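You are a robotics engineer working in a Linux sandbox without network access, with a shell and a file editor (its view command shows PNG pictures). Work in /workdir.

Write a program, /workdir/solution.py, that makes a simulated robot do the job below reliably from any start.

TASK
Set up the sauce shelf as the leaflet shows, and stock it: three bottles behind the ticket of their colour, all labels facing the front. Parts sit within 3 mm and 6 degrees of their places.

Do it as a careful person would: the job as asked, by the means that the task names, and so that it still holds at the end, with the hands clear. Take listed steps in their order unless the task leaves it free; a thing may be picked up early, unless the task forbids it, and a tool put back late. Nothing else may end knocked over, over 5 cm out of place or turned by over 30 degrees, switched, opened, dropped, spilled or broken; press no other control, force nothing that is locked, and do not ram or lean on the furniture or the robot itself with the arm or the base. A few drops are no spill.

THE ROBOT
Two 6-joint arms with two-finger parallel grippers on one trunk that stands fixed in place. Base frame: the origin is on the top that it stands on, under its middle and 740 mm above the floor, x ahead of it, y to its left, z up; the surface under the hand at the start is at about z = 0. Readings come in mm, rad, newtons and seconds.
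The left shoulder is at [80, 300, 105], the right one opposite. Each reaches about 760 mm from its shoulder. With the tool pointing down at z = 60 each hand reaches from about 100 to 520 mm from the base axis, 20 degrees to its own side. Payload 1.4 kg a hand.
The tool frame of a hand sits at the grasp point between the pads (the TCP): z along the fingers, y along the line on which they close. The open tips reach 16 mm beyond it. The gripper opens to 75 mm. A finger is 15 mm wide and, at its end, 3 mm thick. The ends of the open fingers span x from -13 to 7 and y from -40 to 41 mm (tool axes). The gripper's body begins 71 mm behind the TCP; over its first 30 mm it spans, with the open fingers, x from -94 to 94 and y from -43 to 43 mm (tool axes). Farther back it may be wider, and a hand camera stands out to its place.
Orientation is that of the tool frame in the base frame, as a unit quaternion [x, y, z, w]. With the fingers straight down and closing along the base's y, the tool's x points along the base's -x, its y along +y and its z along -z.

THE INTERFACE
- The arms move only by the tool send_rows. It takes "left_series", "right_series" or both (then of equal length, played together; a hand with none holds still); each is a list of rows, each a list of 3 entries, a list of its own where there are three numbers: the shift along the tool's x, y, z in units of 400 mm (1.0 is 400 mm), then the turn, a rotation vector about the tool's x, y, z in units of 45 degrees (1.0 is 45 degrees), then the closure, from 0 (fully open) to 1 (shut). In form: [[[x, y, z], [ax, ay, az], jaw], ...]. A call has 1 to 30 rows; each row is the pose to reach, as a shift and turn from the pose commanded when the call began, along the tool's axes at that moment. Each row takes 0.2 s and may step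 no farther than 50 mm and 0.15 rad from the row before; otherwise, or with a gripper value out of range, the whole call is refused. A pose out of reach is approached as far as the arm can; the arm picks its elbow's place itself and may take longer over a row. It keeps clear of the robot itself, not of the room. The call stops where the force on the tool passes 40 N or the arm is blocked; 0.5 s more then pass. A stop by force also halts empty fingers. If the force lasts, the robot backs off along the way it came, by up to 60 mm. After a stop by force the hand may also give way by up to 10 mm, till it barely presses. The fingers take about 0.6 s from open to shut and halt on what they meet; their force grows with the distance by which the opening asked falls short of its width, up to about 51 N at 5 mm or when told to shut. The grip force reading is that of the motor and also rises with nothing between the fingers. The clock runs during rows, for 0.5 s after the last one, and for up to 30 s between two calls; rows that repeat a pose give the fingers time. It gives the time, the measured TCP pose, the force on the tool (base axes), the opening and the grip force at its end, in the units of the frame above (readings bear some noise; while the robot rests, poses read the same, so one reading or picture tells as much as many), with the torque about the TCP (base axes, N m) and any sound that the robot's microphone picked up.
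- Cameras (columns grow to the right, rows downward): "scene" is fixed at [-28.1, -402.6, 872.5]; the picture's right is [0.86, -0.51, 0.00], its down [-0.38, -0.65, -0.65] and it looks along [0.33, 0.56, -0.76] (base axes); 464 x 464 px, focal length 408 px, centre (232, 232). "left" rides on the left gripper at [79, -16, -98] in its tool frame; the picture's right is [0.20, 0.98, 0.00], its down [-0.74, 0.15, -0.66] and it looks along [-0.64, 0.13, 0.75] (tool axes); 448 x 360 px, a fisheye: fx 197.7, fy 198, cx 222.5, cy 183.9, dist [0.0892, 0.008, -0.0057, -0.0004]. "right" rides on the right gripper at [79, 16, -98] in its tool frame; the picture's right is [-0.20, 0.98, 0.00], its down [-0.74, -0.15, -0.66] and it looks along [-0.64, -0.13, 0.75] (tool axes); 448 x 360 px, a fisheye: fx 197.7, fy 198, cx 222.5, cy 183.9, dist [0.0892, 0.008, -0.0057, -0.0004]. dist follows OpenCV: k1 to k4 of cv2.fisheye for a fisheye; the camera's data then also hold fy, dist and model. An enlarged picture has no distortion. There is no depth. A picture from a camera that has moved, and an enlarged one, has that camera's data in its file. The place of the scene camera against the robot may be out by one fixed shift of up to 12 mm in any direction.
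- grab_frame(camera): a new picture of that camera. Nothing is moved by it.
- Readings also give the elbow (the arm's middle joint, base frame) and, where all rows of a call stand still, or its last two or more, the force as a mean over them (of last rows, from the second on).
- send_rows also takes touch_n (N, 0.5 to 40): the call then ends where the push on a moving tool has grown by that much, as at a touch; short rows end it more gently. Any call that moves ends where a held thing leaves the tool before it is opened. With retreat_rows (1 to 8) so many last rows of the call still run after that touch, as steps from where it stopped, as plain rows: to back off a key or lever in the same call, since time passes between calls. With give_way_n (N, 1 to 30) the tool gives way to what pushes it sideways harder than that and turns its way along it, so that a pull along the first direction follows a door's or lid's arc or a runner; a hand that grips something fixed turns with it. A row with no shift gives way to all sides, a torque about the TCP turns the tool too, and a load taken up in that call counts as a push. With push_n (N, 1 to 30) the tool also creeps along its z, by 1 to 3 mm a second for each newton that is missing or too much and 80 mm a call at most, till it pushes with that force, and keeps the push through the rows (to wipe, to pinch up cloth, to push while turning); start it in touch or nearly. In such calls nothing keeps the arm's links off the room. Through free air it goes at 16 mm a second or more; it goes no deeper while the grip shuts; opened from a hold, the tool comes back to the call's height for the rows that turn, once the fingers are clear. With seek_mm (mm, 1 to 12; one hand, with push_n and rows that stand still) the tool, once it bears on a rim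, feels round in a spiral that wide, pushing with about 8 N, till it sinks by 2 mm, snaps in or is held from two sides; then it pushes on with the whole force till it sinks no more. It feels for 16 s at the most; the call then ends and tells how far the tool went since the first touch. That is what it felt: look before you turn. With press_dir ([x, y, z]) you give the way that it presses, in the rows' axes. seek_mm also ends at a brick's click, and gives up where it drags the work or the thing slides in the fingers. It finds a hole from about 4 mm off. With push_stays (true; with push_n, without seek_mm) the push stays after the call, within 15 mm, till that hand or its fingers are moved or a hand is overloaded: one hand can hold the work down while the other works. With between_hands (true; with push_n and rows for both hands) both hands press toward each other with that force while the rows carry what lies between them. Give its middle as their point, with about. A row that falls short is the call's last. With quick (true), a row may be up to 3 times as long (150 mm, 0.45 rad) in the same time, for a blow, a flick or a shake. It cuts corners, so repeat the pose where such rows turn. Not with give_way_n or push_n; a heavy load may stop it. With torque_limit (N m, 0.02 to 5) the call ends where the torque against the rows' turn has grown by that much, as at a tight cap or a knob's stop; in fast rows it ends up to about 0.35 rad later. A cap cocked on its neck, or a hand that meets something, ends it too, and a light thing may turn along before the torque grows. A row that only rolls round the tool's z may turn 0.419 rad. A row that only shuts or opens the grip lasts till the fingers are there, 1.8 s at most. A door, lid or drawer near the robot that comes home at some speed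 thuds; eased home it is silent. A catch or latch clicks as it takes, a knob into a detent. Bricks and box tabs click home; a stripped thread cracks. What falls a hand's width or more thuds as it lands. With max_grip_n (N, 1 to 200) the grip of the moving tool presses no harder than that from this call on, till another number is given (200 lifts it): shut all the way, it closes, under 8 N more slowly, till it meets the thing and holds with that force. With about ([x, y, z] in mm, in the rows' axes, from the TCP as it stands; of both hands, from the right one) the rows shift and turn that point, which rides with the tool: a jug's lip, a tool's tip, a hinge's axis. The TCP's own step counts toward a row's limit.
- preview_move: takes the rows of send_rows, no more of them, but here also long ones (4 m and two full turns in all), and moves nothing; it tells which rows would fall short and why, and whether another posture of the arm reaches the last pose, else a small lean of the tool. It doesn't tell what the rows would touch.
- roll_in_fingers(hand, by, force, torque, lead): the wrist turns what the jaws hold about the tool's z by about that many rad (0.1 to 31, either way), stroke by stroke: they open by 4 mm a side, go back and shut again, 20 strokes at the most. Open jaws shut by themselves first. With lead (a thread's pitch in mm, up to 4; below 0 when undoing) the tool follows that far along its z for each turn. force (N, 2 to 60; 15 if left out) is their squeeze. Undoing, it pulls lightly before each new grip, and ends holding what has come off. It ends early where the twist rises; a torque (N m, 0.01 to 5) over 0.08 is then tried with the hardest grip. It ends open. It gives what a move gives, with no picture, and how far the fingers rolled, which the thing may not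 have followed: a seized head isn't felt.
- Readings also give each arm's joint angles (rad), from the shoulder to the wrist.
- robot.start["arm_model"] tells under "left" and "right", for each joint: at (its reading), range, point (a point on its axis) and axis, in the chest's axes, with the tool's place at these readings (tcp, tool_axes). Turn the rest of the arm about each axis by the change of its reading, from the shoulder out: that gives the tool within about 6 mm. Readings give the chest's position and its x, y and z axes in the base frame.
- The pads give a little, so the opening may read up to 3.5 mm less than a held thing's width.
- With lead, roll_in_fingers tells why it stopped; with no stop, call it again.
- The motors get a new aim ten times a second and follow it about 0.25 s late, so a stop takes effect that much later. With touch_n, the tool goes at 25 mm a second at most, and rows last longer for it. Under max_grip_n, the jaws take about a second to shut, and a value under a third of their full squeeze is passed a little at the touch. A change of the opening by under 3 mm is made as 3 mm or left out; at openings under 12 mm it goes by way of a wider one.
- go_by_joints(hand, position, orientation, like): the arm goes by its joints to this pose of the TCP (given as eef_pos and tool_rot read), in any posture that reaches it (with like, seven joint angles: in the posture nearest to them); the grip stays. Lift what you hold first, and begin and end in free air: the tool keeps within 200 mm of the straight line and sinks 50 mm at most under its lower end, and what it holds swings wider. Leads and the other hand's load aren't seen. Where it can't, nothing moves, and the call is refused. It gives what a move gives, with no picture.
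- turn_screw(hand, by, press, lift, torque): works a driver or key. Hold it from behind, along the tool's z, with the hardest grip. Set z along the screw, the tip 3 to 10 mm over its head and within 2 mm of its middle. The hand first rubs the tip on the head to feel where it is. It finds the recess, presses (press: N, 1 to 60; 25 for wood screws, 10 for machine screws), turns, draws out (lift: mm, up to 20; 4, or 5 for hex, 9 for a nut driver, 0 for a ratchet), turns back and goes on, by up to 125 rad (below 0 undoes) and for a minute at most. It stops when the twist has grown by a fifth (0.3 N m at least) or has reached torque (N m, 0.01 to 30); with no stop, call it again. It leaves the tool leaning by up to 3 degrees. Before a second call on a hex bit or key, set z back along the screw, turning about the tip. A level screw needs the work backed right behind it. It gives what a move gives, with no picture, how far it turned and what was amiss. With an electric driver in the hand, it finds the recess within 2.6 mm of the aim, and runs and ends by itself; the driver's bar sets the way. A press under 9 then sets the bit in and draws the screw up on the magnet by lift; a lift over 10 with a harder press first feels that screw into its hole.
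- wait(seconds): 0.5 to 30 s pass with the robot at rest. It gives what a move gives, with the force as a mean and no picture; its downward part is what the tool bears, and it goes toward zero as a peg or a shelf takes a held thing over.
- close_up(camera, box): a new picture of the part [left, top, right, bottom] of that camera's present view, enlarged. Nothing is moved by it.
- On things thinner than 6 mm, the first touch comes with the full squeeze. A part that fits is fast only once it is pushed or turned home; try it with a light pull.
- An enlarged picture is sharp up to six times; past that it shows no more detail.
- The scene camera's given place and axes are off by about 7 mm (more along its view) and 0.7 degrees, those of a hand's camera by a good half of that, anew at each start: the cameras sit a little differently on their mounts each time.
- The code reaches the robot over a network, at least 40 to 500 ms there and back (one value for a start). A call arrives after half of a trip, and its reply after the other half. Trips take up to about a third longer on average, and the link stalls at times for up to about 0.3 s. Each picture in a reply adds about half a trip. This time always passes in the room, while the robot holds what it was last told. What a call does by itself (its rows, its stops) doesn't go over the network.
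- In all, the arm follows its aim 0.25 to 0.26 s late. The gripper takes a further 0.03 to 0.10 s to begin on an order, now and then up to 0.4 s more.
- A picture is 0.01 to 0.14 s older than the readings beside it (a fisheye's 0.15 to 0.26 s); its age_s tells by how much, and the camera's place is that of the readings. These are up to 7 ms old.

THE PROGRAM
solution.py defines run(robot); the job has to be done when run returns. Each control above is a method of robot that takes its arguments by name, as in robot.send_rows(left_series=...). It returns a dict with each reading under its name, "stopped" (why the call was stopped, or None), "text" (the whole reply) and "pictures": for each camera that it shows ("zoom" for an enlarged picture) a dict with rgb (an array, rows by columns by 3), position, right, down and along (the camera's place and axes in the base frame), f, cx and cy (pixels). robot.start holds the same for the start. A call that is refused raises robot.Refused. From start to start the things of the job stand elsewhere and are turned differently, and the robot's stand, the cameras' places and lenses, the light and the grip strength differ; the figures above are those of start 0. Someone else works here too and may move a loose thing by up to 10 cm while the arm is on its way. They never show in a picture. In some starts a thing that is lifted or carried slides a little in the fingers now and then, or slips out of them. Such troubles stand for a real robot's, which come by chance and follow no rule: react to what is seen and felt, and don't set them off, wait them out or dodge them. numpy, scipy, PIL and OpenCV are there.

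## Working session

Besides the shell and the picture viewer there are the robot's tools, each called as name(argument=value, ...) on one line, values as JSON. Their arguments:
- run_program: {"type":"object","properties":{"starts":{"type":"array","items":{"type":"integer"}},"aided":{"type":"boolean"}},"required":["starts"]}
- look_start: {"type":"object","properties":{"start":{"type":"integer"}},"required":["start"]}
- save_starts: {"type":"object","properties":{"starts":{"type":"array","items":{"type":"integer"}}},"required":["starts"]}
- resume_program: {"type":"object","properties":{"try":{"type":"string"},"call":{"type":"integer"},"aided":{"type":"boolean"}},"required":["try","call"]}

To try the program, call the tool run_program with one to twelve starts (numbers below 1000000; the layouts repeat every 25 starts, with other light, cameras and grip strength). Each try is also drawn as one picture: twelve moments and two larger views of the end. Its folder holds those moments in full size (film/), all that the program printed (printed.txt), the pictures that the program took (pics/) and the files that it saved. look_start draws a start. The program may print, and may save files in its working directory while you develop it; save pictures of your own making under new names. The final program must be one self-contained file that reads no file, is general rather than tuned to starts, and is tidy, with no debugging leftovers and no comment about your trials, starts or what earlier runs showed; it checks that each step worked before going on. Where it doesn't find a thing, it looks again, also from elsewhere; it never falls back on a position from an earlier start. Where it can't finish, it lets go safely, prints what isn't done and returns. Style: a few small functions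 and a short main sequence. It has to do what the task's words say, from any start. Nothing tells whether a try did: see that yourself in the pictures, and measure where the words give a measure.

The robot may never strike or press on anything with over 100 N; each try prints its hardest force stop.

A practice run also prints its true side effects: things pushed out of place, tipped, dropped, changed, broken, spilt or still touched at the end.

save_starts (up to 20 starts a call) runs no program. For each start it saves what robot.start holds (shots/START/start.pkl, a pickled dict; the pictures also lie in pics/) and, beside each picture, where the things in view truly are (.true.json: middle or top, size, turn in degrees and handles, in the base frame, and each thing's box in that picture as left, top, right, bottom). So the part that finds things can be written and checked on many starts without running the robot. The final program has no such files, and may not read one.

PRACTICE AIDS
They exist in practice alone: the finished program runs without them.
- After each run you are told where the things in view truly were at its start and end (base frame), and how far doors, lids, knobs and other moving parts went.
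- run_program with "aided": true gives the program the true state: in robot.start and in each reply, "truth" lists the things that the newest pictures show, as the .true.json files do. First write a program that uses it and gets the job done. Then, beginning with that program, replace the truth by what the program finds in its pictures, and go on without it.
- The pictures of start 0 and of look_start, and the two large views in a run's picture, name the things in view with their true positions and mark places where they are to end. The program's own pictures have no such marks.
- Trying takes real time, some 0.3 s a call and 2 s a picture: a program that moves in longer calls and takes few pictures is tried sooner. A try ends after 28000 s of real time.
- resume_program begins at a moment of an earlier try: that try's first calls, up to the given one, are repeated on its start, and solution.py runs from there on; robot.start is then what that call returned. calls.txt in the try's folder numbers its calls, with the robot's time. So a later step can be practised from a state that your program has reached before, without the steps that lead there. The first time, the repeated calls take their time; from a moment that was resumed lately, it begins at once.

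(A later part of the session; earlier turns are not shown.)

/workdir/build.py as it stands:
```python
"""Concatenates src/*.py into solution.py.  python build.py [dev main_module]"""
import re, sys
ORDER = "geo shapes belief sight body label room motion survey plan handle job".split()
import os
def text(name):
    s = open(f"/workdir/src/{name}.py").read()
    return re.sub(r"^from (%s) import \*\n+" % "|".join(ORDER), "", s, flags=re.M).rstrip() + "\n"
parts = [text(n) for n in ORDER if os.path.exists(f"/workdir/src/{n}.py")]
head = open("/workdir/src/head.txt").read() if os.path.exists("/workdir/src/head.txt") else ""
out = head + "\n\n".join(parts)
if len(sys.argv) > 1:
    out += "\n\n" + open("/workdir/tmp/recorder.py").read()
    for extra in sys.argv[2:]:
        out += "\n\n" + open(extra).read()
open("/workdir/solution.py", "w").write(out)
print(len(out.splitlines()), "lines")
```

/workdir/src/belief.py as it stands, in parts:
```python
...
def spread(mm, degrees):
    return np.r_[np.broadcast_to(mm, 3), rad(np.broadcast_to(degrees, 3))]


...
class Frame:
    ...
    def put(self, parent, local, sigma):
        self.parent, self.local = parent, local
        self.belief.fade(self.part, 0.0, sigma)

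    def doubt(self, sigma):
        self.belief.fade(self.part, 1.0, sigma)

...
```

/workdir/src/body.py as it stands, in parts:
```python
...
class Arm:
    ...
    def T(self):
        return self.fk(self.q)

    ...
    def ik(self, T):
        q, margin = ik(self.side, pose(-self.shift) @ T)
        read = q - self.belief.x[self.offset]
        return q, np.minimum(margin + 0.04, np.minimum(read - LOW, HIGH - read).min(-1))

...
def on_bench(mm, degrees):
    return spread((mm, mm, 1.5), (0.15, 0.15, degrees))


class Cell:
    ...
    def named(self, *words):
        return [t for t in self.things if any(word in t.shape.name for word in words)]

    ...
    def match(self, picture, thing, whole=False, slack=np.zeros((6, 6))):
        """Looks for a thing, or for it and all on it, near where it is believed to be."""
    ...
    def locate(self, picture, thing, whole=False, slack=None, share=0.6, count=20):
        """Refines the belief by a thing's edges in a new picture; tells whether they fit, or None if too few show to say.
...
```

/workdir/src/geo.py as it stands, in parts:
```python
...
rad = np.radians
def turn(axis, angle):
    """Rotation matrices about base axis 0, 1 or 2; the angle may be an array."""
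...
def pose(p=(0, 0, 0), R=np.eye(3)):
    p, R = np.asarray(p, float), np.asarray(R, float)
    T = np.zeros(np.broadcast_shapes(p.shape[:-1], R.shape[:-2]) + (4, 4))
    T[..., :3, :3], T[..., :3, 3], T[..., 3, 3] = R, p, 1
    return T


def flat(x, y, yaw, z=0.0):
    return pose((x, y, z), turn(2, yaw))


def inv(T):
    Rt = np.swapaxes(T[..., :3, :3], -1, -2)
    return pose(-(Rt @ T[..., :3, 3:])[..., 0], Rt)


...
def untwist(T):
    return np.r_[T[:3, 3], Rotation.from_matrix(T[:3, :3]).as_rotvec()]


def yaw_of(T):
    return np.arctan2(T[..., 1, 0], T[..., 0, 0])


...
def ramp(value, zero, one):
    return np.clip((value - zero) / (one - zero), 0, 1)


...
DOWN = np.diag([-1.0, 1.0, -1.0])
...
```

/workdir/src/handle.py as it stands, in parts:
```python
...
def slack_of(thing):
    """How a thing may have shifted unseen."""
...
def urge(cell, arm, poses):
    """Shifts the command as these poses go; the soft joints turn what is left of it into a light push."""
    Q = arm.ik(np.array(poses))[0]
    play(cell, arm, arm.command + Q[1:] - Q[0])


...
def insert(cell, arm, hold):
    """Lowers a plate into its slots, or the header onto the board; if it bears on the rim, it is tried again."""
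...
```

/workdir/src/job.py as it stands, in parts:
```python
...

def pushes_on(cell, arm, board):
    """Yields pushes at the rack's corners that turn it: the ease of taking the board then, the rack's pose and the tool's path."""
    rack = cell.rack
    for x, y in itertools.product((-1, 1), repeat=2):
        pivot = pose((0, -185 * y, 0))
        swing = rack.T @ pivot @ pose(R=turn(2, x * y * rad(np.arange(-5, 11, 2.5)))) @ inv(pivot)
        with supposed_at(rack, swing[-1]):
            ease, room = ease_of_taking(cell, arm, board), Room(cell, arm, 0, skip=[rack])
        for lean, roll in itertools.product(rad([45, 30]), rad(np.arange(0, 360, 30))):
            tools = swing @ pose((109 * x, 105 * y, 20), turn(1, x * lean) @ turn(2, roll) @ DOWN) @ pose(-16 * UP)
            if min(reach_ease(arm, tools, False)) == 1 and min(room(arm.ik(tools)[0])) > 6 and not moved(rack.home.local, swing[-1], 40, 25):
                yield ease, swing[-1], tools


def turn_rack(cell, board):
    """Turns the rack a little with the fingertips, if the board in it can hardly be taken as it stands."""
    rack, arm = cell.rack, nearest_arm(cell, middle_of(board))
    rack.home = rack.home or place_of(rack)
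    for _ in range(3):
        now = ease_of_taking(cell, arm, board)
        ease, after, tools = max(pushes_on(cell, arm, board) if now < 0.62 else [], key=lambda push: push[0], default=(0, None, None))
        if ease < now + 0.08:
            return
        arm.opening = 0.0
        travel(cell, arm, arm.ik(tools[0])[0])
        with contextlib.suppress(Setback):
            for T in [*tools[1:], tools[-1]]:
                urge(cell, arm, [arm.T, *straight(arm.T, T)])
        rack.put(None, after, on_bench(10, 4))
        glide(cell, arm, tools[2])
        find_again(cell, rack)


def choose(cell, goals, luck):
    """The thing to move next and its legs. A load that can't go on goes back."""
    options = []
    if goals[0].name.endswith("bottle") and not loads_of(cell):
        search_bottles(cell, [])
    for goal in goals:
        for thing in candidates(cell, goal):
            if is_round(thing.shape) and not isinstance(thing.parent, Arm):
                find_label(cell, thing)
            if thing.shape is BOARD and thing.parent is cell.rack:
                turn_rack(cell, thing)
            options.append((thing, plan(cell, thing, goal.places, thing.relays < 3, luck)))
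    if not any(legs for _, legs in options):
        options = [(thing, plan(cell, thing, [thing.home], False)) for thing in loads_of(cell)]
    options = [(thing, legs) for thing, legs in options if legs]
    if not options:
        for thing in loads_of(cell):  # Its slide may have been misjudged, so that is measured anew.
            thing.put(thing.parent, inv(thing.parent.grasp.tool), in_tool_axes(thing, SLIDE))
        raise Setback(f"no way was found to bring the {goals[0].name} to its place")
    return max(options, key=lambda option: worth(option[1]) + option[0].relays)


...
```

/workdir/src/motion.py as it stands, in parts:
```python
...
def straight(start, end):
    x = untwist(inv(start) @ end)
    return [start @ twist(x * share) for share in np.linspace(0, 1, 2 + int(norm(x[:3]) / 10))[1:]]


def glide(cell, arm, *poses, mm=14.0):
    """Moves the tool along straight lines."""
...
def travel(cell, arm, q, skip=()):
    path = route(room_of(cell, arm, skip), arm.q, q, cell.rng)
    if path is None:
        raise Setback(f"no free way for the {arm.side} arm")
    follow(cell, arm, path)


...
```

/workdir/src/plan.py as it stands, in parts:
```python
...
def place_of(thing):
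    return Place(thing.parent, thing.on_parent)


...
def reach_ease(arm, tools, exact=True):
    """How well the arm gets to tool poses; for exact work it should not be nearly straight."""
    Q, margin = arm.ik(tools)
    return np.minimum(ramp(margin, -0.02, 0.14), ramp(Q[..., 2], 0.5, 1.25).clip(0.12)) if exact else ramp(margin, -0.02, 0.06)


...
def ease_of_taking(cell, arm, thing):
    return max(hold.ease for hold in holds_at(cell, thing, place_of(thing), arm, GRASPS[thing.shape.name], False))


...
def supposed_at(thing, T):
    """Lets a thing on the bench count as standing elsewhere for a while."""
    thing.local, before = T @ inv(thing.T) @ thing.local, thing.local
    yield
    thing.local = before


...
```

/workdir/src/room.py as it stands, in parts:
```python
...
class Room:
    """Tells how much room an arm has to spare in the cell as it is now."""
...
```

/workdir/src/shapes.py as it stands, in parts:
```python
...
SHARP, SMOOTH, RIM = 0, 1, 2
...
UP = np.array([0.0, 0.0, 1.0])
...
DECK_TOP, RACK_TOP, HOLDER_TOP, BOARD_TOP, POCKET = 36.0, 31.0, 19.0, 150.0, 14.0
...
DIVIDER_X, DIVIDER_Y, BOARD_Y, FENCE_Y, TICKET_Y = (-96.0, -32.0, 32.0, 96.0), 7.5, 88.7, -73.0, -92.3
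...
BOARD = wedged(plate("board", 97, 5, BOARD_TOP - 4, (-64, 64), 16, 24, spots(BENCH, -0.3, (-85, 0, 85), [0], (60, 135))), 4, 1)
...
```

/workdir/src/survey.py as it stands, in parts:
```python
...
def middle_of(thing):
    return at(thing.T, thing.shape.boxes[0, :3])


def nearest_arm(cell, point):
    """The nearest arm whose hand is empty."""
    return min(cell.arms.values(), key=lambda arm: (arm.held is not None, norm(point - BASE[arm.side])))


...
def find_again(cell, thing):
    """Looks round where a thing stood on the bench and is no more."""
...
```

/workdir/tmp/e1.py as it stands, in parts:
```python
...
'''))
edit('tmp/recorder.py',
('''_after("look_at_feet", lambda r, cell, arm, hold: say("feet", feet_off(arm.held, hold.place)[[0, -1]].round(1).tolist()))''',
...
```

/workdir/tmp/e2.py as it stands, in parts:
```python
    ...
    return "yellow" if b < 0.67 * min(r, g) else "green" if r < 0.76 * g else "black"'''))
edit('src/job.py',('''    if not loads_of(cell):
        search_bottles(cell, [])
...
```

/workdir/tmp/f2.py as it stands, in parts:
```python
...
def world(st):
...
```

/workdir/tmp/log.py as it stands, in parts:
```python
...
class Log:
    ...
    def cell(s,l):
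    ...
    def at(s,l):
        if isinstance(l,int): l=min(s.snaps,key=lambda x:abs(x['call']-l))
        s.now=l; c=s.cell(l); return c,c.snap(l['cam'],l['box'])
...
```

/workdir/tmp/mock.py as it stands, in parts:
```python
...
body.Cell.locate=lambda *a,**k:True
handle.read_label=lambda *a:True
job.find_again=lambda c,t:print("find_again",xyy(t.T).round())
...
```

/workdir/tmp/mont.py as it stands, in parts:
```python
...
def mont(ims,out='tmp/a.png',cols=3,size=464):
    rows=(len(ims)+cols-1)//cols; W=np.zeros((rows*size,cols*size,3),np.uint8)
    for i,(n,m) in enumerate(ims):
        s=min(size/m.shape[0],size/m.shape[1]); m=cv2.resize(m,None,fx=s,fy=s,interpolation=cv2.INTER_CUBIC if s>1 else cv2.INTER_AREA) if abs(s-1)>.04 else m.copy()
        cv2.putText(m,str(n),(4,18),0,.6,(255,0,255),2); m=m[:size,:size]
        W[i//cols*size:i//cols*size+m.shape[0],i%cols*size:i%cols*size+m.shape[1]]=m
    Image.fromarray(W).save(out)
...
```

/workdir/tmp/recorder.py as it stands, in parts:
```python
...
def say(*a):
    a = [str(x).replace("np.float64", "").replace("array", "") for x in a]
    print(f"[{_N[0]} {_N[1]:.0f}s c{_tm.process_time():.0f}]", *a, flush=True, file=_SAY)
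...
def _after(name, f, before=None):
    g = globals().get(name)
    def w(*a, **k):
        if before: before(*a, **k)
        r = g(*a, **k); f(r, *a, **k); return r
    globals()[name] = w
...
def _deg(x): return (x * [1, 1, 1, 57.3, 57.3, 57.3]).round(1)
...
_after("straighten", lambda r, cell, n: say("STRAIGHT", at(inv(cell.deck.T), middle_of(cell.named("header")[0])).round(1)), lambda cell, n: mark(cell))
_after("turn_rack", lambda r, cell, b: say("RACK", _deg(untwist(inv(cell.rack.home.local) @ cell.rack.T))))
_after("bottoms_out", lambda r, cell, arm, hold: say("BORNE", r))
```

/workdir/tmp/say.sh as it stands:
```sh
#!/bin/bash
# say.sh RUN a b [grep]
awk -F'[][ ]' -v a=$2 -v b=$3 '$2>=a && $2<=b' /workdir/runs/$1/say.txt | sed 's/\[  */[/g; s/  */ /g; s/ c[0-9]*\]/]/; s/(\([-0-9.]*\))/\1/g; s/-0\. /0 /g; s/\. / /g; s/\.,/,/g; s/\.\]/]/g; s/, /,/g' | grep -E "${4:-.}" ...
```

```bash
cd /workdir/tmp && sed -i 's/^handle.read_label=lambda \*a:True/handle.read_label=handle.bottoms_out=lambda *a:True/' mock.py && cat > z9.py <<'EOF'
from f2 import *
c=world(22); d=c.deck; Z=np.zeros(6)
for t,x in zip(c.named('divider'),DIVIDER_X): t.put(d,flat(x,DIVIDER_Y,np.pi/2,DECK_TOP),Z)
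b,=c.named('board'); arm=c.arms['left']; rack=c.rack; rack.home=place_of(rack)
rack.put(None,rack.T@flat(32,3,rad(10)),Z)
print(ease_of_taking(c,arm,b))
for x,y in itertools.product((-1,1),repeat=2):
  for yy in (105,85):
    pivot = pose((0, -185 * y, 0))
    swing = rack.T @ pivot @ pose(R=turn(2, x * y * rad(np.arange(-5, 11, 2.5)))) @ inv(pivot)
    with supposed_at(rack, swing[-1]):
        ease, room = ease_of_taking(c, arm, b), Room(c, arm, 0, skip=[rack])
    o=[]
    for lean, roll in itertools.product(rad([45, 30,15,0]), rad(np.arange(0, 360, 30))):
        tools = swing @ pose((109 * x, yy * y, 20), turn(1, x * lean) @ turn(2, roll) @ DOWN) @ pose(-16 * UP)
        o.append((round(min(reach_ease(arm, tools, False)),2),round(min(room(arm.ik(tools)[0]))),round(np.degrees(lean)),round(np.degrees(roll))))
    print(x,y,yy,round(ease,2),[tuple(map(float,v)) for v in sorted(o)[::-1][:5]])
EOF
python z9.py
```

```text
0.5010446
-1 -1 105 0.85 [(1.0, 18.0, 15.0, 90.0), (1.0, 18.0, 0.0, 180.0), (1.0, 18.0, 0.0, 150.0), (1.0, 18.0, 0.0, 120.0), (1.0, 18.0, 0.0, 90.0)]
-1 -1 85 0.85 [(1.0, 18.0, 15.0, 90.0), (1.0, 18.0, 0.0, 180.0), (1.0, 18.0, 0.0, 150.0), (1.0, 18.0, 0.0, 120.0), (1.0, 18.0, 0.0, 90.0)]
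-1 1 105 0.46 [(1.0, 6.0, 30.0, 210.0), (1.0, 5.0, 45.0, 210.0), (1.0, 4.0, 15.0, 210.0), (1.0, 1.0, 15.0, 150.0), (1.0, -6.0, 15.0, 120.0)]
-1 1 85 0.46 [(1.0, 10.0, 30.0, 210.0), (1.0, 6.0, 30.0, 150.0), (1.0, 5.0, 45.0, 210.0), (1.0, 3.0, 45.0, 180.0), (1.0, 2.0, 15.0, 150.0)]
1 -1 105 0.0 [(1.0, 18.0, 15.0, 90.0), (1.0, 18.0, 0.0, 150.0), (1.0, 18.0, 0.0, 120.0), (1.0, 18.0, 0.0, 90.0), (1.0, 18.0, 0.0, 60.0)]
1 -1 85 0.0 [(1.0, 18.0, 15.0, 90.0), (1.0, 18.0, 0.0, 150.0), (1.0, 18.0, 0.0, 120.0), (1.0, 18.0, 0.0, 90.0), (1.0, 18.0, 0.0, 60.0)]
1 1 105 0.68 [(1.0, -19.0, 0.0, 330.0), (1.0, -33.0, 0.0, 150.0), (0.93, -39.0, 0.0, 180.0), (0.0, 4.0, 30.0, 270.0), (0.0, 2.0, 30.0, 240.0)]
1 1 85 0.68 [(1.0, -8.0, 0.0, 0.0), (1.0, -27.0, 0.0, 330.0), (1.0, -33.0, 0.0, 120.0), (1.0, -41.0, 0.0, 150.0), (0.76, 1.0, 15.0, 300.0)]
```

```bash
cd /workdir && python - <<'EOF'
s=open('src/job.py').read()
a=s.index('def pushes_on'); b=s.index('def choose(')
s=s[:a]+'''def pushes_on(cell, arm, board):
    """Yields ways to turn the rack by a near corner: their ease, the rack's pose afterwards and the path of the tool."""
    rack, pivot = cell.rack, pose((0, 205, 0))
    for side in (-1, 1):
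        swing = rack.T @ pivot @ pose(R=turn(2, -side * rad(np.linspace(-5, 10.5, 7)))) @ inv(pivot)
        with supposed_at(rack, swing[-1]):
            ease, room = ease_of_taking(cell, arm, board), Room(cell, arm, 0, skip=[rack])
        for roll in rad(np.arange(0, 360, 30)):
            tools = swing @ pose((109 * side, -113, 20), turn(1, side * rad(45)) @ turn(2, roll) @ DOWN) @ pose(-16 * UP)
            yield ease * min(*reach_ease(arm, tools, False), *ramp(room(arm.ik(tools)[0]), 0, 12)), swing[-1], tools


def turn_rack(cell, board):
    """Turns the rack a little with the fingertips, once, if the board in it can hardly be taken as it stands."""
    rack, arm = cell.rack, nearest_arm(cell, middle_of(board))
    if rack.placings or ease_of_taking(cell, arm, board) > 0.45:
        return
    ease, after, tools = max(pushes_on(cell, arm, board), key=lambda push: push[0])
    if ease:
        arm.opening = 0.0
        travel(cell, arm, arm.ik(tools[0])[0])
        with contextlib.suppress(Setback):
            for T in [*tools[1:], tools[-1]]:
                urge(cell, arm, [arm.T, *straight(arm.T, T)])
        rack.put(None, after, on_bench(10, 4))
        rack.placings += 1
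        glide(cell, arm, tools[2])
        find_again(cell, rack)


'''+s[b:]
open('src/job.py','w').write(s)
s=open('tmp/recorder.py').read()
s=s.replace('''_after("turn_rack", lambda r, cell, b: say("RACK", _deg(untwist(inv(cell.rack.home.local) @ cell.rack.T))))''','''_after("turn_rack", lambda r, cell, b: say("RACK", cell.rack.T[:2, 3].round(1), np.degrees(yaw_of(cell.rack.T)).round(1)), lambda cell, b: say("RACK was", cell.rack.T[:2, 3].round(1), np.degrees(yaw_of(cell.rack.T)).round(1)))''')
open('tmp/recorder.py','w').write(s)
EOF
cd tmp; (N=3 timeout 500 python mock.py 22 & N=3 timeout 500 python mock.py 18 7; wait) 2>&1 | tail; cd ..; cat tmp/resume.py | head -40
```

```text
18 D.99Ll10x0.99 D.99Ll10x0.99 D.99Ll10x0.99 D.99Ll10x0.99 B.66Ll60x0z140.23 H.91Ll50x0>Rl80x61.47 H.00Rl80x61.47 calls 99 rows 728 pics 59 [36.41  0.12] 14s
find_again [266. 582. -14.]
22 D.99Ll10x0.99 D.99Ll10x0.99 D.99Ll10x0.99 D.99Ll10x0.99 B.55Ll50x0z120>Rl60x58z120.71 B.00Rl60x58z120.71 H.84Ll20x0>Rl80x-61.66 H.00Rl80x-61.66 calls 125 rows 965 pics 61 [38.4   0.12] 20s
7 D.99Ll20x0.99 D.99Ll10x0.99 D.99Ll10x0.99 D.99Ll10x0.99 B.19Ll-10x-85z95.53 H.98Ll20x0>Rl90x90.21 H.00Rl90x90.23 calls 100 rows 767 pics 59 [40.    0.12] 18s
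"""python tmp/resume.py RUN CALL [extra.py]: dev build that goes on from the mark at that call."""
import sys,pickle,base64,zlib,subprocess,glob,numpy as np
run=glob.glob(f'/workdir/runs/{sys.argv[1]}')[0]; L=[]
with open(run+'/log.pkl','rb') as f:
    try:
        while True: L.append(pickle.load(f))
    except (EOFError,pickle.UnpicklingError): pass
marks=[l for l in L if l['kind']=='mark']; print('marks',[l['call'] for l in marks])
m=[l for l in L if 'state' in l and l['call']==int(sys.argv[2])][-1]; start=dict(L[0]['reply']); start.pop('truth',None)
start['pictures']={k:dict(p,rgb=np.zeros_like(p['rgb'])) for k,p in start['pictures'].items()}
blob=base64.b64encode(zlib.compress(pickle.dumps((start,m['state'],m['call'])))).decode()
open('/workdir/tmp/_resume.py','w').write(f'''
import base64 as _b, zlib as _z
def _restore(robot):
    start, S, _N[0] = _pk.loads(_z.decompress(_b.b64decode("{blob}")))
    class R:
        Refused = robot.Refused
        def __getattr__(s, n): return getattr(robot, n)
    r = R(); r.start = start; c = Cell(r)
    SH = {{s.name: s for s in [DECK, RACK, HOLDER, DIVIDER, FENCE, BOARD, HEADER, ANY_TICKET, *TICKETS.values(), *BOTTLES.values()]}}
    c.belief.x, c.belief.P, c.bounds = S["x"].copy(), S["P"].copy(), dict(S["bounds"])
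    for d in S["things"]:
        f = Frame(Belief(), None, d["local"], np.zeros(6), SH[d["name"]]); f.belief, f.part = c.belief, d["part"]; vars(f).update(d["extra"]); c.things.append(f)
    for f, d in zip(c.things, S["things"]): f.parent = None if d["parent"] is None else c.arms[d["parent"]] if isinstance(d["parent"], str) else c.things[d["parent"]]
    for k, d in S["cams"].items(): c.cameras[k].white, c.cameras[k].local = d["white"], d["local"]
    for k, d in S["arms"].items(): a = c.arms[k]; vars(a).update(d); a.held = None if d["held"] is None else c.things[d["held"]]
    for a in c.arms.values(): a.grasp = a.grasp and Grasp(*a.grasp)
    for f, d in zip(c.things, S["things"]): f.home = d.get("home") and Place(None if d["home"][0] is None else c.things[d["home"][0]], d["home"][1])
    c.deck, c.rack, c.holder = (next(t for t in c.things if t.shape is sh) for sh in (DECK, RACK, HOLDER))
    return c
def run(robot): set_up(_restore(robot))
run = _wrap(run)
''')
subprocess.run(['python','/workdir/build.py','dev','/workdir/tmp/_resume.py',*sys.argv[3:]])
```

```bash
cd /workdir && cat > tmp/only.py <<'EOF'
_steps = steps_of
def steps_of(cell): return itertools.islice(_steps(cell), 3)
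EOF
cat > tmp/miss.py <<'EOF'
_tf = tool_for
_MISS = [7.0]
def tool_for(arm, hold, height, beside=(0, 0)): return _tf(arm, hold, height, (beside[0], beside[1] + _MISS[0]))
_fo = feet_off
def feet_off(thing, place): return _fo(thing, place) - (0, _MISS[0], 0)
_after("bottoms_out", lambda r, *a: _MISS.__setitem__(0, 0.0))
EOF
python tmp/resume.py 026_start117 216 tmp/only.py tmp/miss.py
```

```text
2520 lines
marks [91, 119, 144, 167, 189, 216, 262, 266, 269, 272, 275, 278, 281]
```

resume_program(try="026_start117", call=216, aided=true)

```text
start 117: the program ran to its end; ended at 527 s after 52 calls; force stops 0; side effects: none; picture: runs/027_start117/film.png
truly, at the start (base frame, mm): shelf deck middle [324.0, 193.0, 18.0], turned 20.0 degrees; lane divider middle [409.0, 379.0, 48.0], turned 8.0 degrees; lane divider middle [405.0, 413.0, 48.0], turned 8.0 degrees; lane divider middle [400.0, 446.0, 48.0], turned 8.0 degrees; lane divider middle [395.0, 480.0, 48.0], turned 8.0 degrees; front fence middle [391.0, 515.0, 45.0], turned 8.0 degrees; back board middle [379.0, 599.0, 94.0], turned 8.0 degrees; header sign middle [385.0, 555.0, 30.0], turned 8.0 degrees; price ticket middle [175.0, -153.0, 30.0], turned -95.0 degrees; mild sauce bottle middle [305.0, -75.0, 59.0], turned -55.0 degrees; mild sauce bottle middle [387.0, 7.0, 59.0], turned -140.0 degrees; mild sauce bottle middle [549.0, -108.0, 59.0], turned -79.0 degrees; price ticket middle [188.0, 2.0, 30.0], turned -95.0 degrees; medium sauce bottle middle [293.0, -164.0, 59.0], turned -101.0 degrees; medium sauce bottle middle [387.0, -75.0, 59.0], turned -30.0 degrees; medium sauce bottle middle [470.0, 3.0, 59.0], turned 172.0 degrees
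truly, at the end (base frame, mm): shelf deck middle [324.0, 193.0, 18.0], turned 20.0 degrees; lane divider middle [411.0, 232.0, 53.0], turned -70.0 degrees; lane divider middle [351.0, 211.0, 53.0], turned -70.0 degrees; lane divider middle [291.0, 190.0, 53.0], turned -71.0 degrees; lane divider middle [231.0, 168.0, 53.0], turned -70.0 degrees; front fence middle [391.0, 515.0, 45.0], turned 8.0 degrees; back board middle [293.0, 276.0, 99.0], turned 20.0 degrees; header sign middle [294.0, 276.0, 197.0], turned 20.0 degrees; price ticket middle [175.0, -153.0, 30.0], turned -95.0 degrees; mild sauce bottle middle [305.0, -75.0, 59.0], turned -55.0 degrees; mild sauce bottle middle [387.0, 7.0, 59.0], turned -140.0 degrees; mild sauce bottle middle [549.0, -108.0, 59.0], turned -79.0 degrees; price ticket middle [188.0, 2.0, 30.0], turned -95.0 degrees; medium sauce bottle middle [293.0, -164.0, 59.0], turned -101.0 degrees; medium sauce bottle middle [387.0, -75.0, 59.0], turned -30.0 degrees; medium sauce bottle middle [470.0, 3.0, 59.0], turned 172.0 degrees
```

```bash
cd /workdir && tmp/say.sh 027_start117 228 290 | grep -v "END" | head -70
```

```text
[228 459s] locate board NO [(0,0.0),(0,0.0)] [0 0 -0] [0 0 0]
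[229 459s] locate deck ok [(202,0.76),(198,0.74)] [-0.8 -1.5 0 ] [-0.2 0.1 -0.1]
[230 459s] locate header ok [(62,1.0),(63,1.0)] [1 -0.2 0.2] [-0.1 0 -0.3]
[234 470s] locate deck ok [(172,0.66),(173,0.67)] [3.7 3.1 0.8] [0 -0.8 0.6]
[235 470s] locate board ok [(36,0.86),(36,0.86)] [0.3 1.1 0.1] [0.4 0 0 ]
[235 470s] locate header ok [(62,0.82),(59,0.89)] [0.2 0 -0.1] [0.1 -0.2 0 ]
[236 470s] locate board ok [(95,0.66)] [-0.3 0.1 0.3] [0 0.1 0.1]
[236 470s] locate header ok [(120,0.48),(119,0.66)] [0.2 0.5 4.4] [0.4 0 0.2]
[236 470s] feet 2 [[-0.1,-6.5,32.1],[-0.1,-5.5,32.1]]
[237 475s] swoop [[-1.2,0.8,16.5],[-1.2,-0.5,16.9]] [2 6 -3 0 0 4]
[238 475s] locate board ok [(63,1.0),(63,0.88)] [0.1 -0.7 0.2] [0.1 0 -0.2]
[238 475s] locate header ok [(61,1.0),(60,1.0)] [-1.1 -0.3 -4.3] [-0.4 0.6 0.2]
[239 475s] locate board ok [(99,0.72)] [-0.4 -0.7 -1.3] [-0.1 0.2 -0.1]
[239 475s] locate header ok [(51,0.9),(51,0.9)] [1.7 0.6 2.9] [0 -0.7 0.1]
[239 475s] feet 2 [[-0.5,0.8,15.0],[-0.5,1.6,15.6]]
[240 479s] swoop [[0.6,-0.8,17.0],[0.6,0.0,16.9]] [-1 3 0 -1 3 1]
[241 482s] swoop [[-0.4,1.3,16.0],[-0.4,1.4,16.0]] [-2 6 -3 -1 0 4]
[242 484s] lower 5.0 [[0.9,0.7,5.7],[0.9,0.4,5.4]]
[242 484s] sinks True [[0.9,0.7,5.7],[0.9,0.4,5.4]]
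[243 486s] lower -2.0 [[-0.5,1.1,-1.6],[-0.5,0.2,-2.2]]
[244 488s] lower -12.0 [[0.2,0.6,-11.0],[0.2,-0.4,-11.8]]
[245 490s] lower -2.0 [[1.6,-0.2,-4.9],[1.6,-1.8,-3.4]]
[245 490s] BORNE False
[246 490s] locate board ok [(54,0.9),(54,0.93)] [1.5 -1.5 1.3] [0.4 -0.3 -0.3]
[246 490s] locate header ok [(37,1.0),(38,1.0)] [-2.1 0.1 -3.8] [0 0.9 0 ]
[247 490s] locate board ok [(100,0.69)] [0 -0.2 0.2] [0 0 -0]
[247 490s] locate header ok [(48,0.58),(48,0.9)] [3.3 0.1 6.3] [-0.1 -1.4 0 ]
[247 490s] feet 2 [[2.7,8.6,-3.8],[2.7,8.3,-1.3]]
[249 496s] swoop [[1.3,-0.7,15.9],[1.3,-0.3,16.2]] [1 1 -2 1 -6 0]
[250 496s] locate board ok [(33,0.79),(32,0.78)] [0 0.1 -0.1] [0.2 0 0 ]
[250 496s] locate header ok [(58,0.46),(62,0.88)] [-2.5 -0.1 -5.7] [0 0.8 -0.2]
[251 496s] locate board NO [(35,0.51)] [0 0 -0] [0 0 0]
[251 496s] locate header ok [(84,0.93),(84,0.93)] [1.4 0.5 4.7] [0 -0.5 0.3]
[251 496s] feet 2 [[0.5,-0.4,15.4],[0.5,0.1,15.0]]
[252 499s] lower 5.0 [[0.0,-0.5,6.7],[0.0,-0.4,7.1]]
[252 499s] sinks True [[0.0,-0.5,6.7],[0.0,-0.4,7.1]]
[253 501s] lower -2.0 [[-0.1,-0.5,2.7],[-0.1,-0.5,4.9]]
[254 503s] lower -12.0 [[1.6,-1.9,-1.5],[1.5,-1.7,6.3]]
[255 505s] lower -2.0 [[2.3,-2.1,-0.0],[2.2,-2.0,6.6]]
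[255 505s] BORNE True
[256 505s] locate board ok [(23,0.78),(0,0.0)] [0.4 -0.3 0.2] [0.1 -0.1 0 ]
[256 505s] locate header ok [(59,0.72),(59,0.91)] [-3 0 -3.9] [0.1 2.4 0 ]
[257 505s] locate board NO [(32,0.56)] [0 0 -0] [0 0 -0]
[257 505s] locate header ok [(84,0.81),(84,0.93)] [2 0.2 5.7] [0.1 -0.3 -0.3]
[257 505s] feet 2 [[1.4,-1.3,5.1],[1.4,-1.8,4.4]]
[263 518s] locate board ok [(25,0.84)] [0.2 -0.7 0.4] [-0.4 -0.1 0 ]
[264 518s] locate header ok [(126,0.88),(126,0.87)] [-0.6 2.1 -0.6] [-0.6 0.2 0.2]
[264 518s] SITS header [-0.1 0.8 -0.1 -0.3 0 0.2]
[266 525s] locate deck ok [(259,0.81),(259,0.82)] [-5.2 1.2 -4.5] [0.3 0.9 -0.2]
[267 525s] locate header ok [(109,1.0),(109,1.0)] [0.1 -1.2 -0.6] [0.4 0.1 -0.2]
[267 525s] CHECK header [0 0.7 -0.1 -0.2 0.1 0.1]
[267 525s] FINISHED
```

```bash
cd /workdir && cat > tmp/z10.py <<'EOF'
import sys; sys.path.insert(0,'/workdir/tmp')
from log import *
def th(t): return t['things'] if isinstance(t,dict) else t
E=BOARD.edges.copy(); base=(abs(E[:,2]-146)<0.1)&(E[:,12]==SMOOTH); tip=E[:,2]>149
E2=E.copy(); E2[base,12]=SHARP
models={'now':BOARD,'both':BOARD._replace(edges=E2),'base':BOARD._replace(edges=E2[~tip]),'none':BOARD._replace(edges=E[~tip&~base])}
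ims=[]
for run in sorted(glob.glob('/workdir/runs/'+sys.argv[1])):
    G=Log(run); n=0
    for l in G.snaps:
        S=l['state']; held=[(k,a['held']) for k,a in S['arms'].items() if a['held'] is not None and S['things'][a['held']]['name']=='header']
        if not held or 'look_at_feet' not in l['by'] or l['cam']==held[0][0] or not l['truth']: continue
        n+=1
        if n>2: break
        T={t['name'][:4]:t for t in th(l['truth'])}
        if 'back' not in T or 'head' not in T: continue
        tz=T['head']['centre'][2]-197
        o=[]
        for name,m in models.items():
            c,p=G.at(l); b,=c.named('board'); h,=c.named('header'); b.shape=m
            c.arms[l['cam']].camera.doubt(spread(1.5,0.1))
            mt=c.match(p,b); ok=c.locate(p,b,count=12); ok2=c.locate(p,h,slack=slack_of(h),count=14)
            z=at(inv(b.T),h.T[:3,3])[2]-136
            o.append(f'{name}:{mt.share:.2f}{"" if ok else "!"} dz{z-tz:5.1f}')
        print(run[-12:],l['call'],*o,flush=True)
        if n==1: ims.append((run[-3:],p.rgb))
mont(ims[:12],'/workdir/tmp/a.png',cols=4,size=320)
EOF
python tmp/z10.py '02[56]_*' 2>&1 | tail -50
```

```text
025_start105 264 now:0.76 dz -0.1 both:0.73 dz -0.1 base:0.82 dz -0.1 none:0.88 dz -0.1
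025_start105 267 now:0.88 dz  0.7 both:0.76 dz  0.5 base:0.91 dz  0.5 none:0.91 dz  0.6
025_start108 242 now:0.94 dz  3.1 both:0.66 dz -0.8 base:0.92 dz -0.9 none:0.86 dz  1.3
025_start108 245 now:0.94 dz  1.3 both:0.85 dz  3.5 base:0.87 dz -0.4 none:0.90 dz  3.3
025_start110 251 now:1.00 dz  3.0 both:0.84 dz -0.2 base:0.98 dz -1.0 none:1.00 dz  0.0
025_start110 254 now:1.00 dz  0.4 both:0.96 dz  0.4 base:0.99 dz -1.4 none:0.97 dz  0.6
025_start111 234 now:0.96 dz -1.0 both:0.88 dz -0.6 base:0.68 dz -5.3 none:0.95 dz  0.3
025_start111 237 now:0.91 dz -1.2 both:0.74 dz -5.4 base:0.74 dz -5.5 none:0.91 dz -1.2
025_start112 277 now:0.90 dz -1.5 both:0.76 dz -1.5 base:0.91 dz -1.4 none:0.96 dz -1.3
025_start112 280 now:0.63 dz  2.1 both:0.87 dz -2.7 base:0.93 dz -2.7 none:0.96 dz -2.3
025_start113 236 now:0.94 dz  2.5 both:0.73 dz -1.5 base:0.85 dz -1.5 none:0.77 dz -2.2
025_start113 239 now:0.80 dz-17.9 both:0.73 dz-18.0 base:0.70 dz-21.9 none:0.57! dz-17.8
025_start115 227 now:0.95 dz -1.0 both:0.86 dz -0.9 base:0.86 dz -5.2 none:0.96 dz  0.2
025_start115 230 now:0.93 dz -0.1 both:0.94 dz -1.6 base:0.88 dz -5.0 none:0.96 dz  0.2
025_start118 242 now:0.87 dz  0.1 both:0.82 dz  0.1 base:0.90 dz -4.7 none:0.90 dz  0.3
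025_start118 245 now:0.96 dz -0.1 both:0.87 dz -0.2 base:0.92 dz -1.1 none:0.94 dz  2.0
025_start119 254 now:0.71 dz -0.3 both:0.64 dz -0.6 base:0.78 dz -1.4 none:0.82 dz  1.6
025_start119 257 now:0.90 dz -0.6 both:0.74 dz -1.4 base:0.92 dz -4.7 none:0.85 dz -0.5
025_start120 229 now:0.95 dz -0.9 both:0.89 dz -1.2 base:0.90 dz -1.3 none:0.95 dz -0.5
025_start120 232 now:0.97 dz -2.9 both:0.96 dz -2.7 base:0.98 dz -2.6 none:0.96 dz -1.2
025_start123 226 now:0.94 dz  2.8 both:0.61 dz -1.3 base:0.87 dz -1.3 none:0.80 dz  0.8
025_start123 229 now:0.83 dz-16.1 both:0.74 dz-16.1 base:0.87 dz -4.5 none:0.75 dz -8.5
026_start103 267 now:0.89 dz  0.1 both:0.81 dz  0.1 base:0.96 dz -4.0 none:0.97 dz  0.5
026_start103 270 now:0.97 dz  0.5 both:0.89 dz  0.6 base:0.93 dz -0.9 none:0.97 dz  0.5
026_start104 255 now:0.67 dz -0.6 both:0.74 dz -4.6 base:0.62 dz -4.6 none:0.96 dz -1.2
026_start104 258 now:0.95 dz -1.3 both:0.78 dz -4.3 base:0.78 dz -4.3 none:0.95 dz -1.3
026_start107 246 now:1.00 dz  4.1 both:1.00 dz  3.9 base:0.97 dz  0.2 none:1.00 dz  4.6
026_start107 249 now:1.00 dz -0.8 both:1.00 dz -0.8 base:0.97 dz  2.0 none:0.93 dz  0.2
026_start114 231 now:0.95 dz -0.2 both:0.88 dz -0.6 base:0.80 dz -4.0 none:0.93 dz -0.4
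026_start114 234 now:0.85 dz -2.7 both:0.82 dz -3.4 base:0.92 dz -1.5 none:1.00 dz -0.6
026_start117 234 now:0.60 dz  3.8 both:0.24! dz -0.2 base:0.53! dz -0.2 none:0.48! dz -0.2
026_start117 237 now:0.80 dz -2.6 both:0.74 dz -2.0 base:0.61 dz -1.7 none:0.50! dz -0.3
026_start121 283 now:0.94 dz -0.4 both:0.76 dz -0.6 base:0.98 dz -0.6 none:1.00 dz  0.0
026_start121 286 now:1.00 dz -0.6 both:1.00 dz -1.8 base:1.00 dz -1.8 none:1.00 dz -0.6
026_start122 352 now:0.91 dz -0.1 both:0.79 dz -1.1 base:0.96 dz -1.1 none:0.96 dz -0.0
026_start122 355 now:0.96 dz -0.6 both:0.85 dz -2.8 base:0.85 dz -2.8 none:0.96 dz -0.6
026_start124 296 now:0.85 dz -0.0 both:0.78 dz -0.1 base:0.75 dz -4.3 none:0.80 dz  0.5
026_start124 299 now:0.81 dz -0.6 both:0.82 dz -1.8 base:0.82 dz -1.8 none:0.81 dz -0.6
026_start131 240 now:0.93 dz -0.4 both:0.76 dz -0.9 base:0.70 dz -5.5 none:0.91 dz  0.1
026_start131 243 now:0.97 dz -0.6 both:0.98 dz -1.8 base:0.98 dz -1.8 none:0.97 dz -0.6
026_start133 259 now:0.98 dz  0.1 both:0.61 dz  0.1 base:1.00 dz  0.1 none:1.00 dz  0.1
026_start133 262 now:0.95 dz  0.2 both:0.85 dz  0.2 base:0.90 dz -3.6 none:1.00 dz  1.4
026_start138 229 now:0.91 dz  3.3 both:0.56! dz -0.2 base:0.76 dz -0.6 none:0.59! dz -0.2
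026_start138 232 now:0.84 dz -0.7 both:0.74 dz -0.7 base:0.70 dz -4.8 none:0.59! dz -0.5
026_start148 225 now:0.89 dz -0.2 both:0.81 dz -0.2 base:0.99 dz -1.0 none:1.00 dz -0.7
026_start148 228 now:0.99 dz -2.6 both:0.94 dz -2.6 base:0.95 dz -4.3 none:0.97 dz -0.4
```

View /workdir/tmp/a.png

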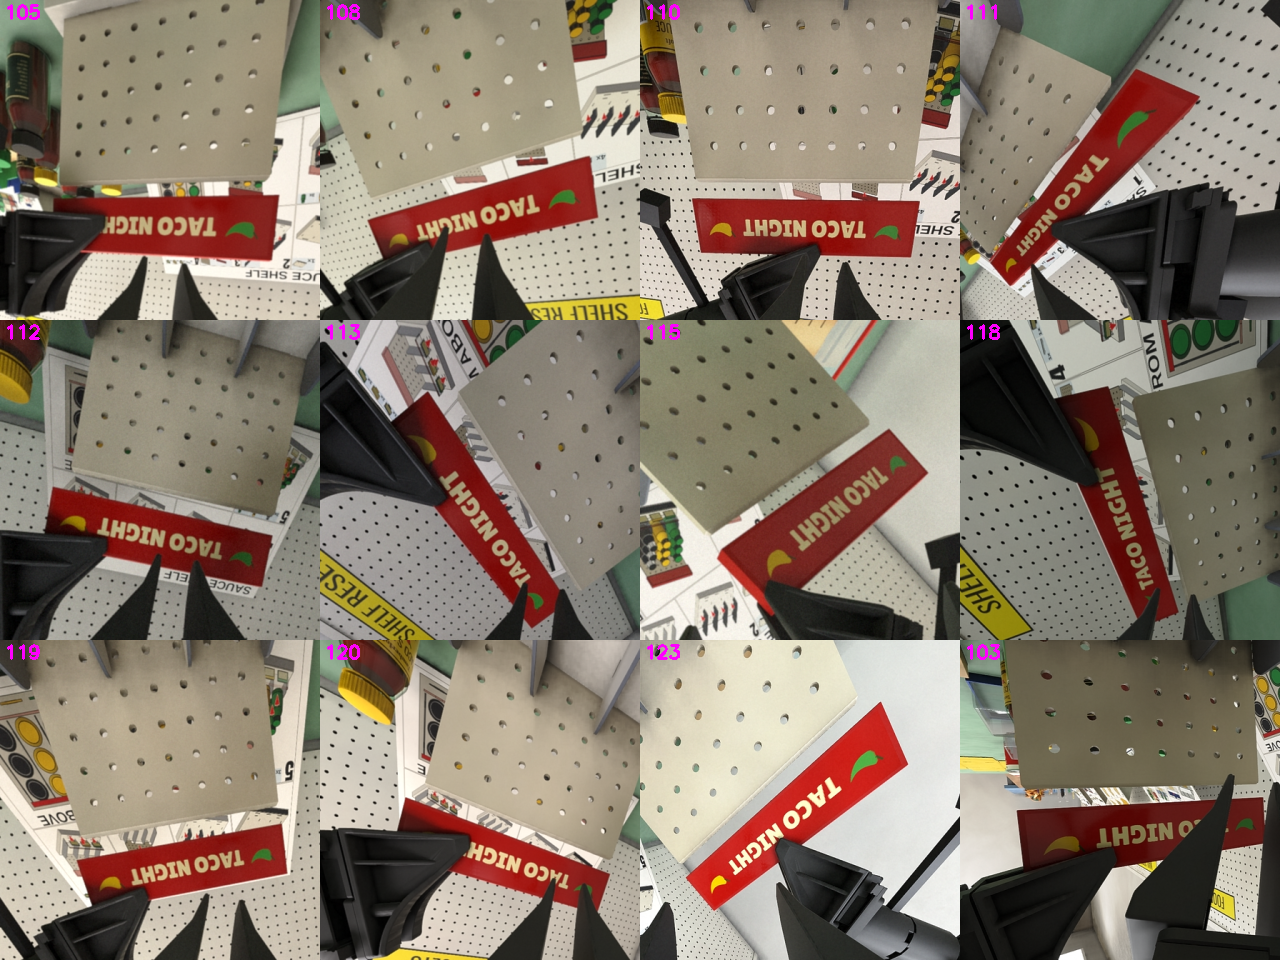

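```bash
cd /workdir; ls; wc -l src/*.py; cat build.py
```

```text
build.py
old
pics
runs
shots
solution.py
src
start0
tmp
    90 src/belief.py
   199 src/body.py
   158 src/geo.py
   313 src/handle.py
   286 src/job.py
    79 src/label.py
   171 src/motion.py
   268 src/plan.py
   142 src/room.py
   154 src/shapes.py
   264 src/sight.py
   277 src/survey.py
  2401 total
"""Concatenates src/*.py into solution.py.  python build.py [dev main_module]"""
import re, sys
ORDER = "geo shapes belief sight body label room motion survey plan handle job".split()
import os
def text(name):
    s = open(f"/workdir/src/{name}.py").read()
    return re.sub(r"^from (%s) import \*\n+" % "|".join(ORDER), "", s, flags=re.M).rstrip() + "\n"
parts = [text(n) for n in ORDER if os.path.exists(f"/workdir/src/{n}.py")]
head = open("/workdir/src/head.txt").read() if os.path.exists("/workdir/src/head.txt") else ""
out = head + "\n\n".join(parts)
if len(sys.argv) > 1:
    out += "\n\n" + open("/workdir/tmp/recorder.py").read()
    for extra in sys.argv[2:]:
        out += "\n\n" + open(extra).read()
open("/workdir/solution.py", "w").write(out)
print(len(out.splitlines()), "lines")
```

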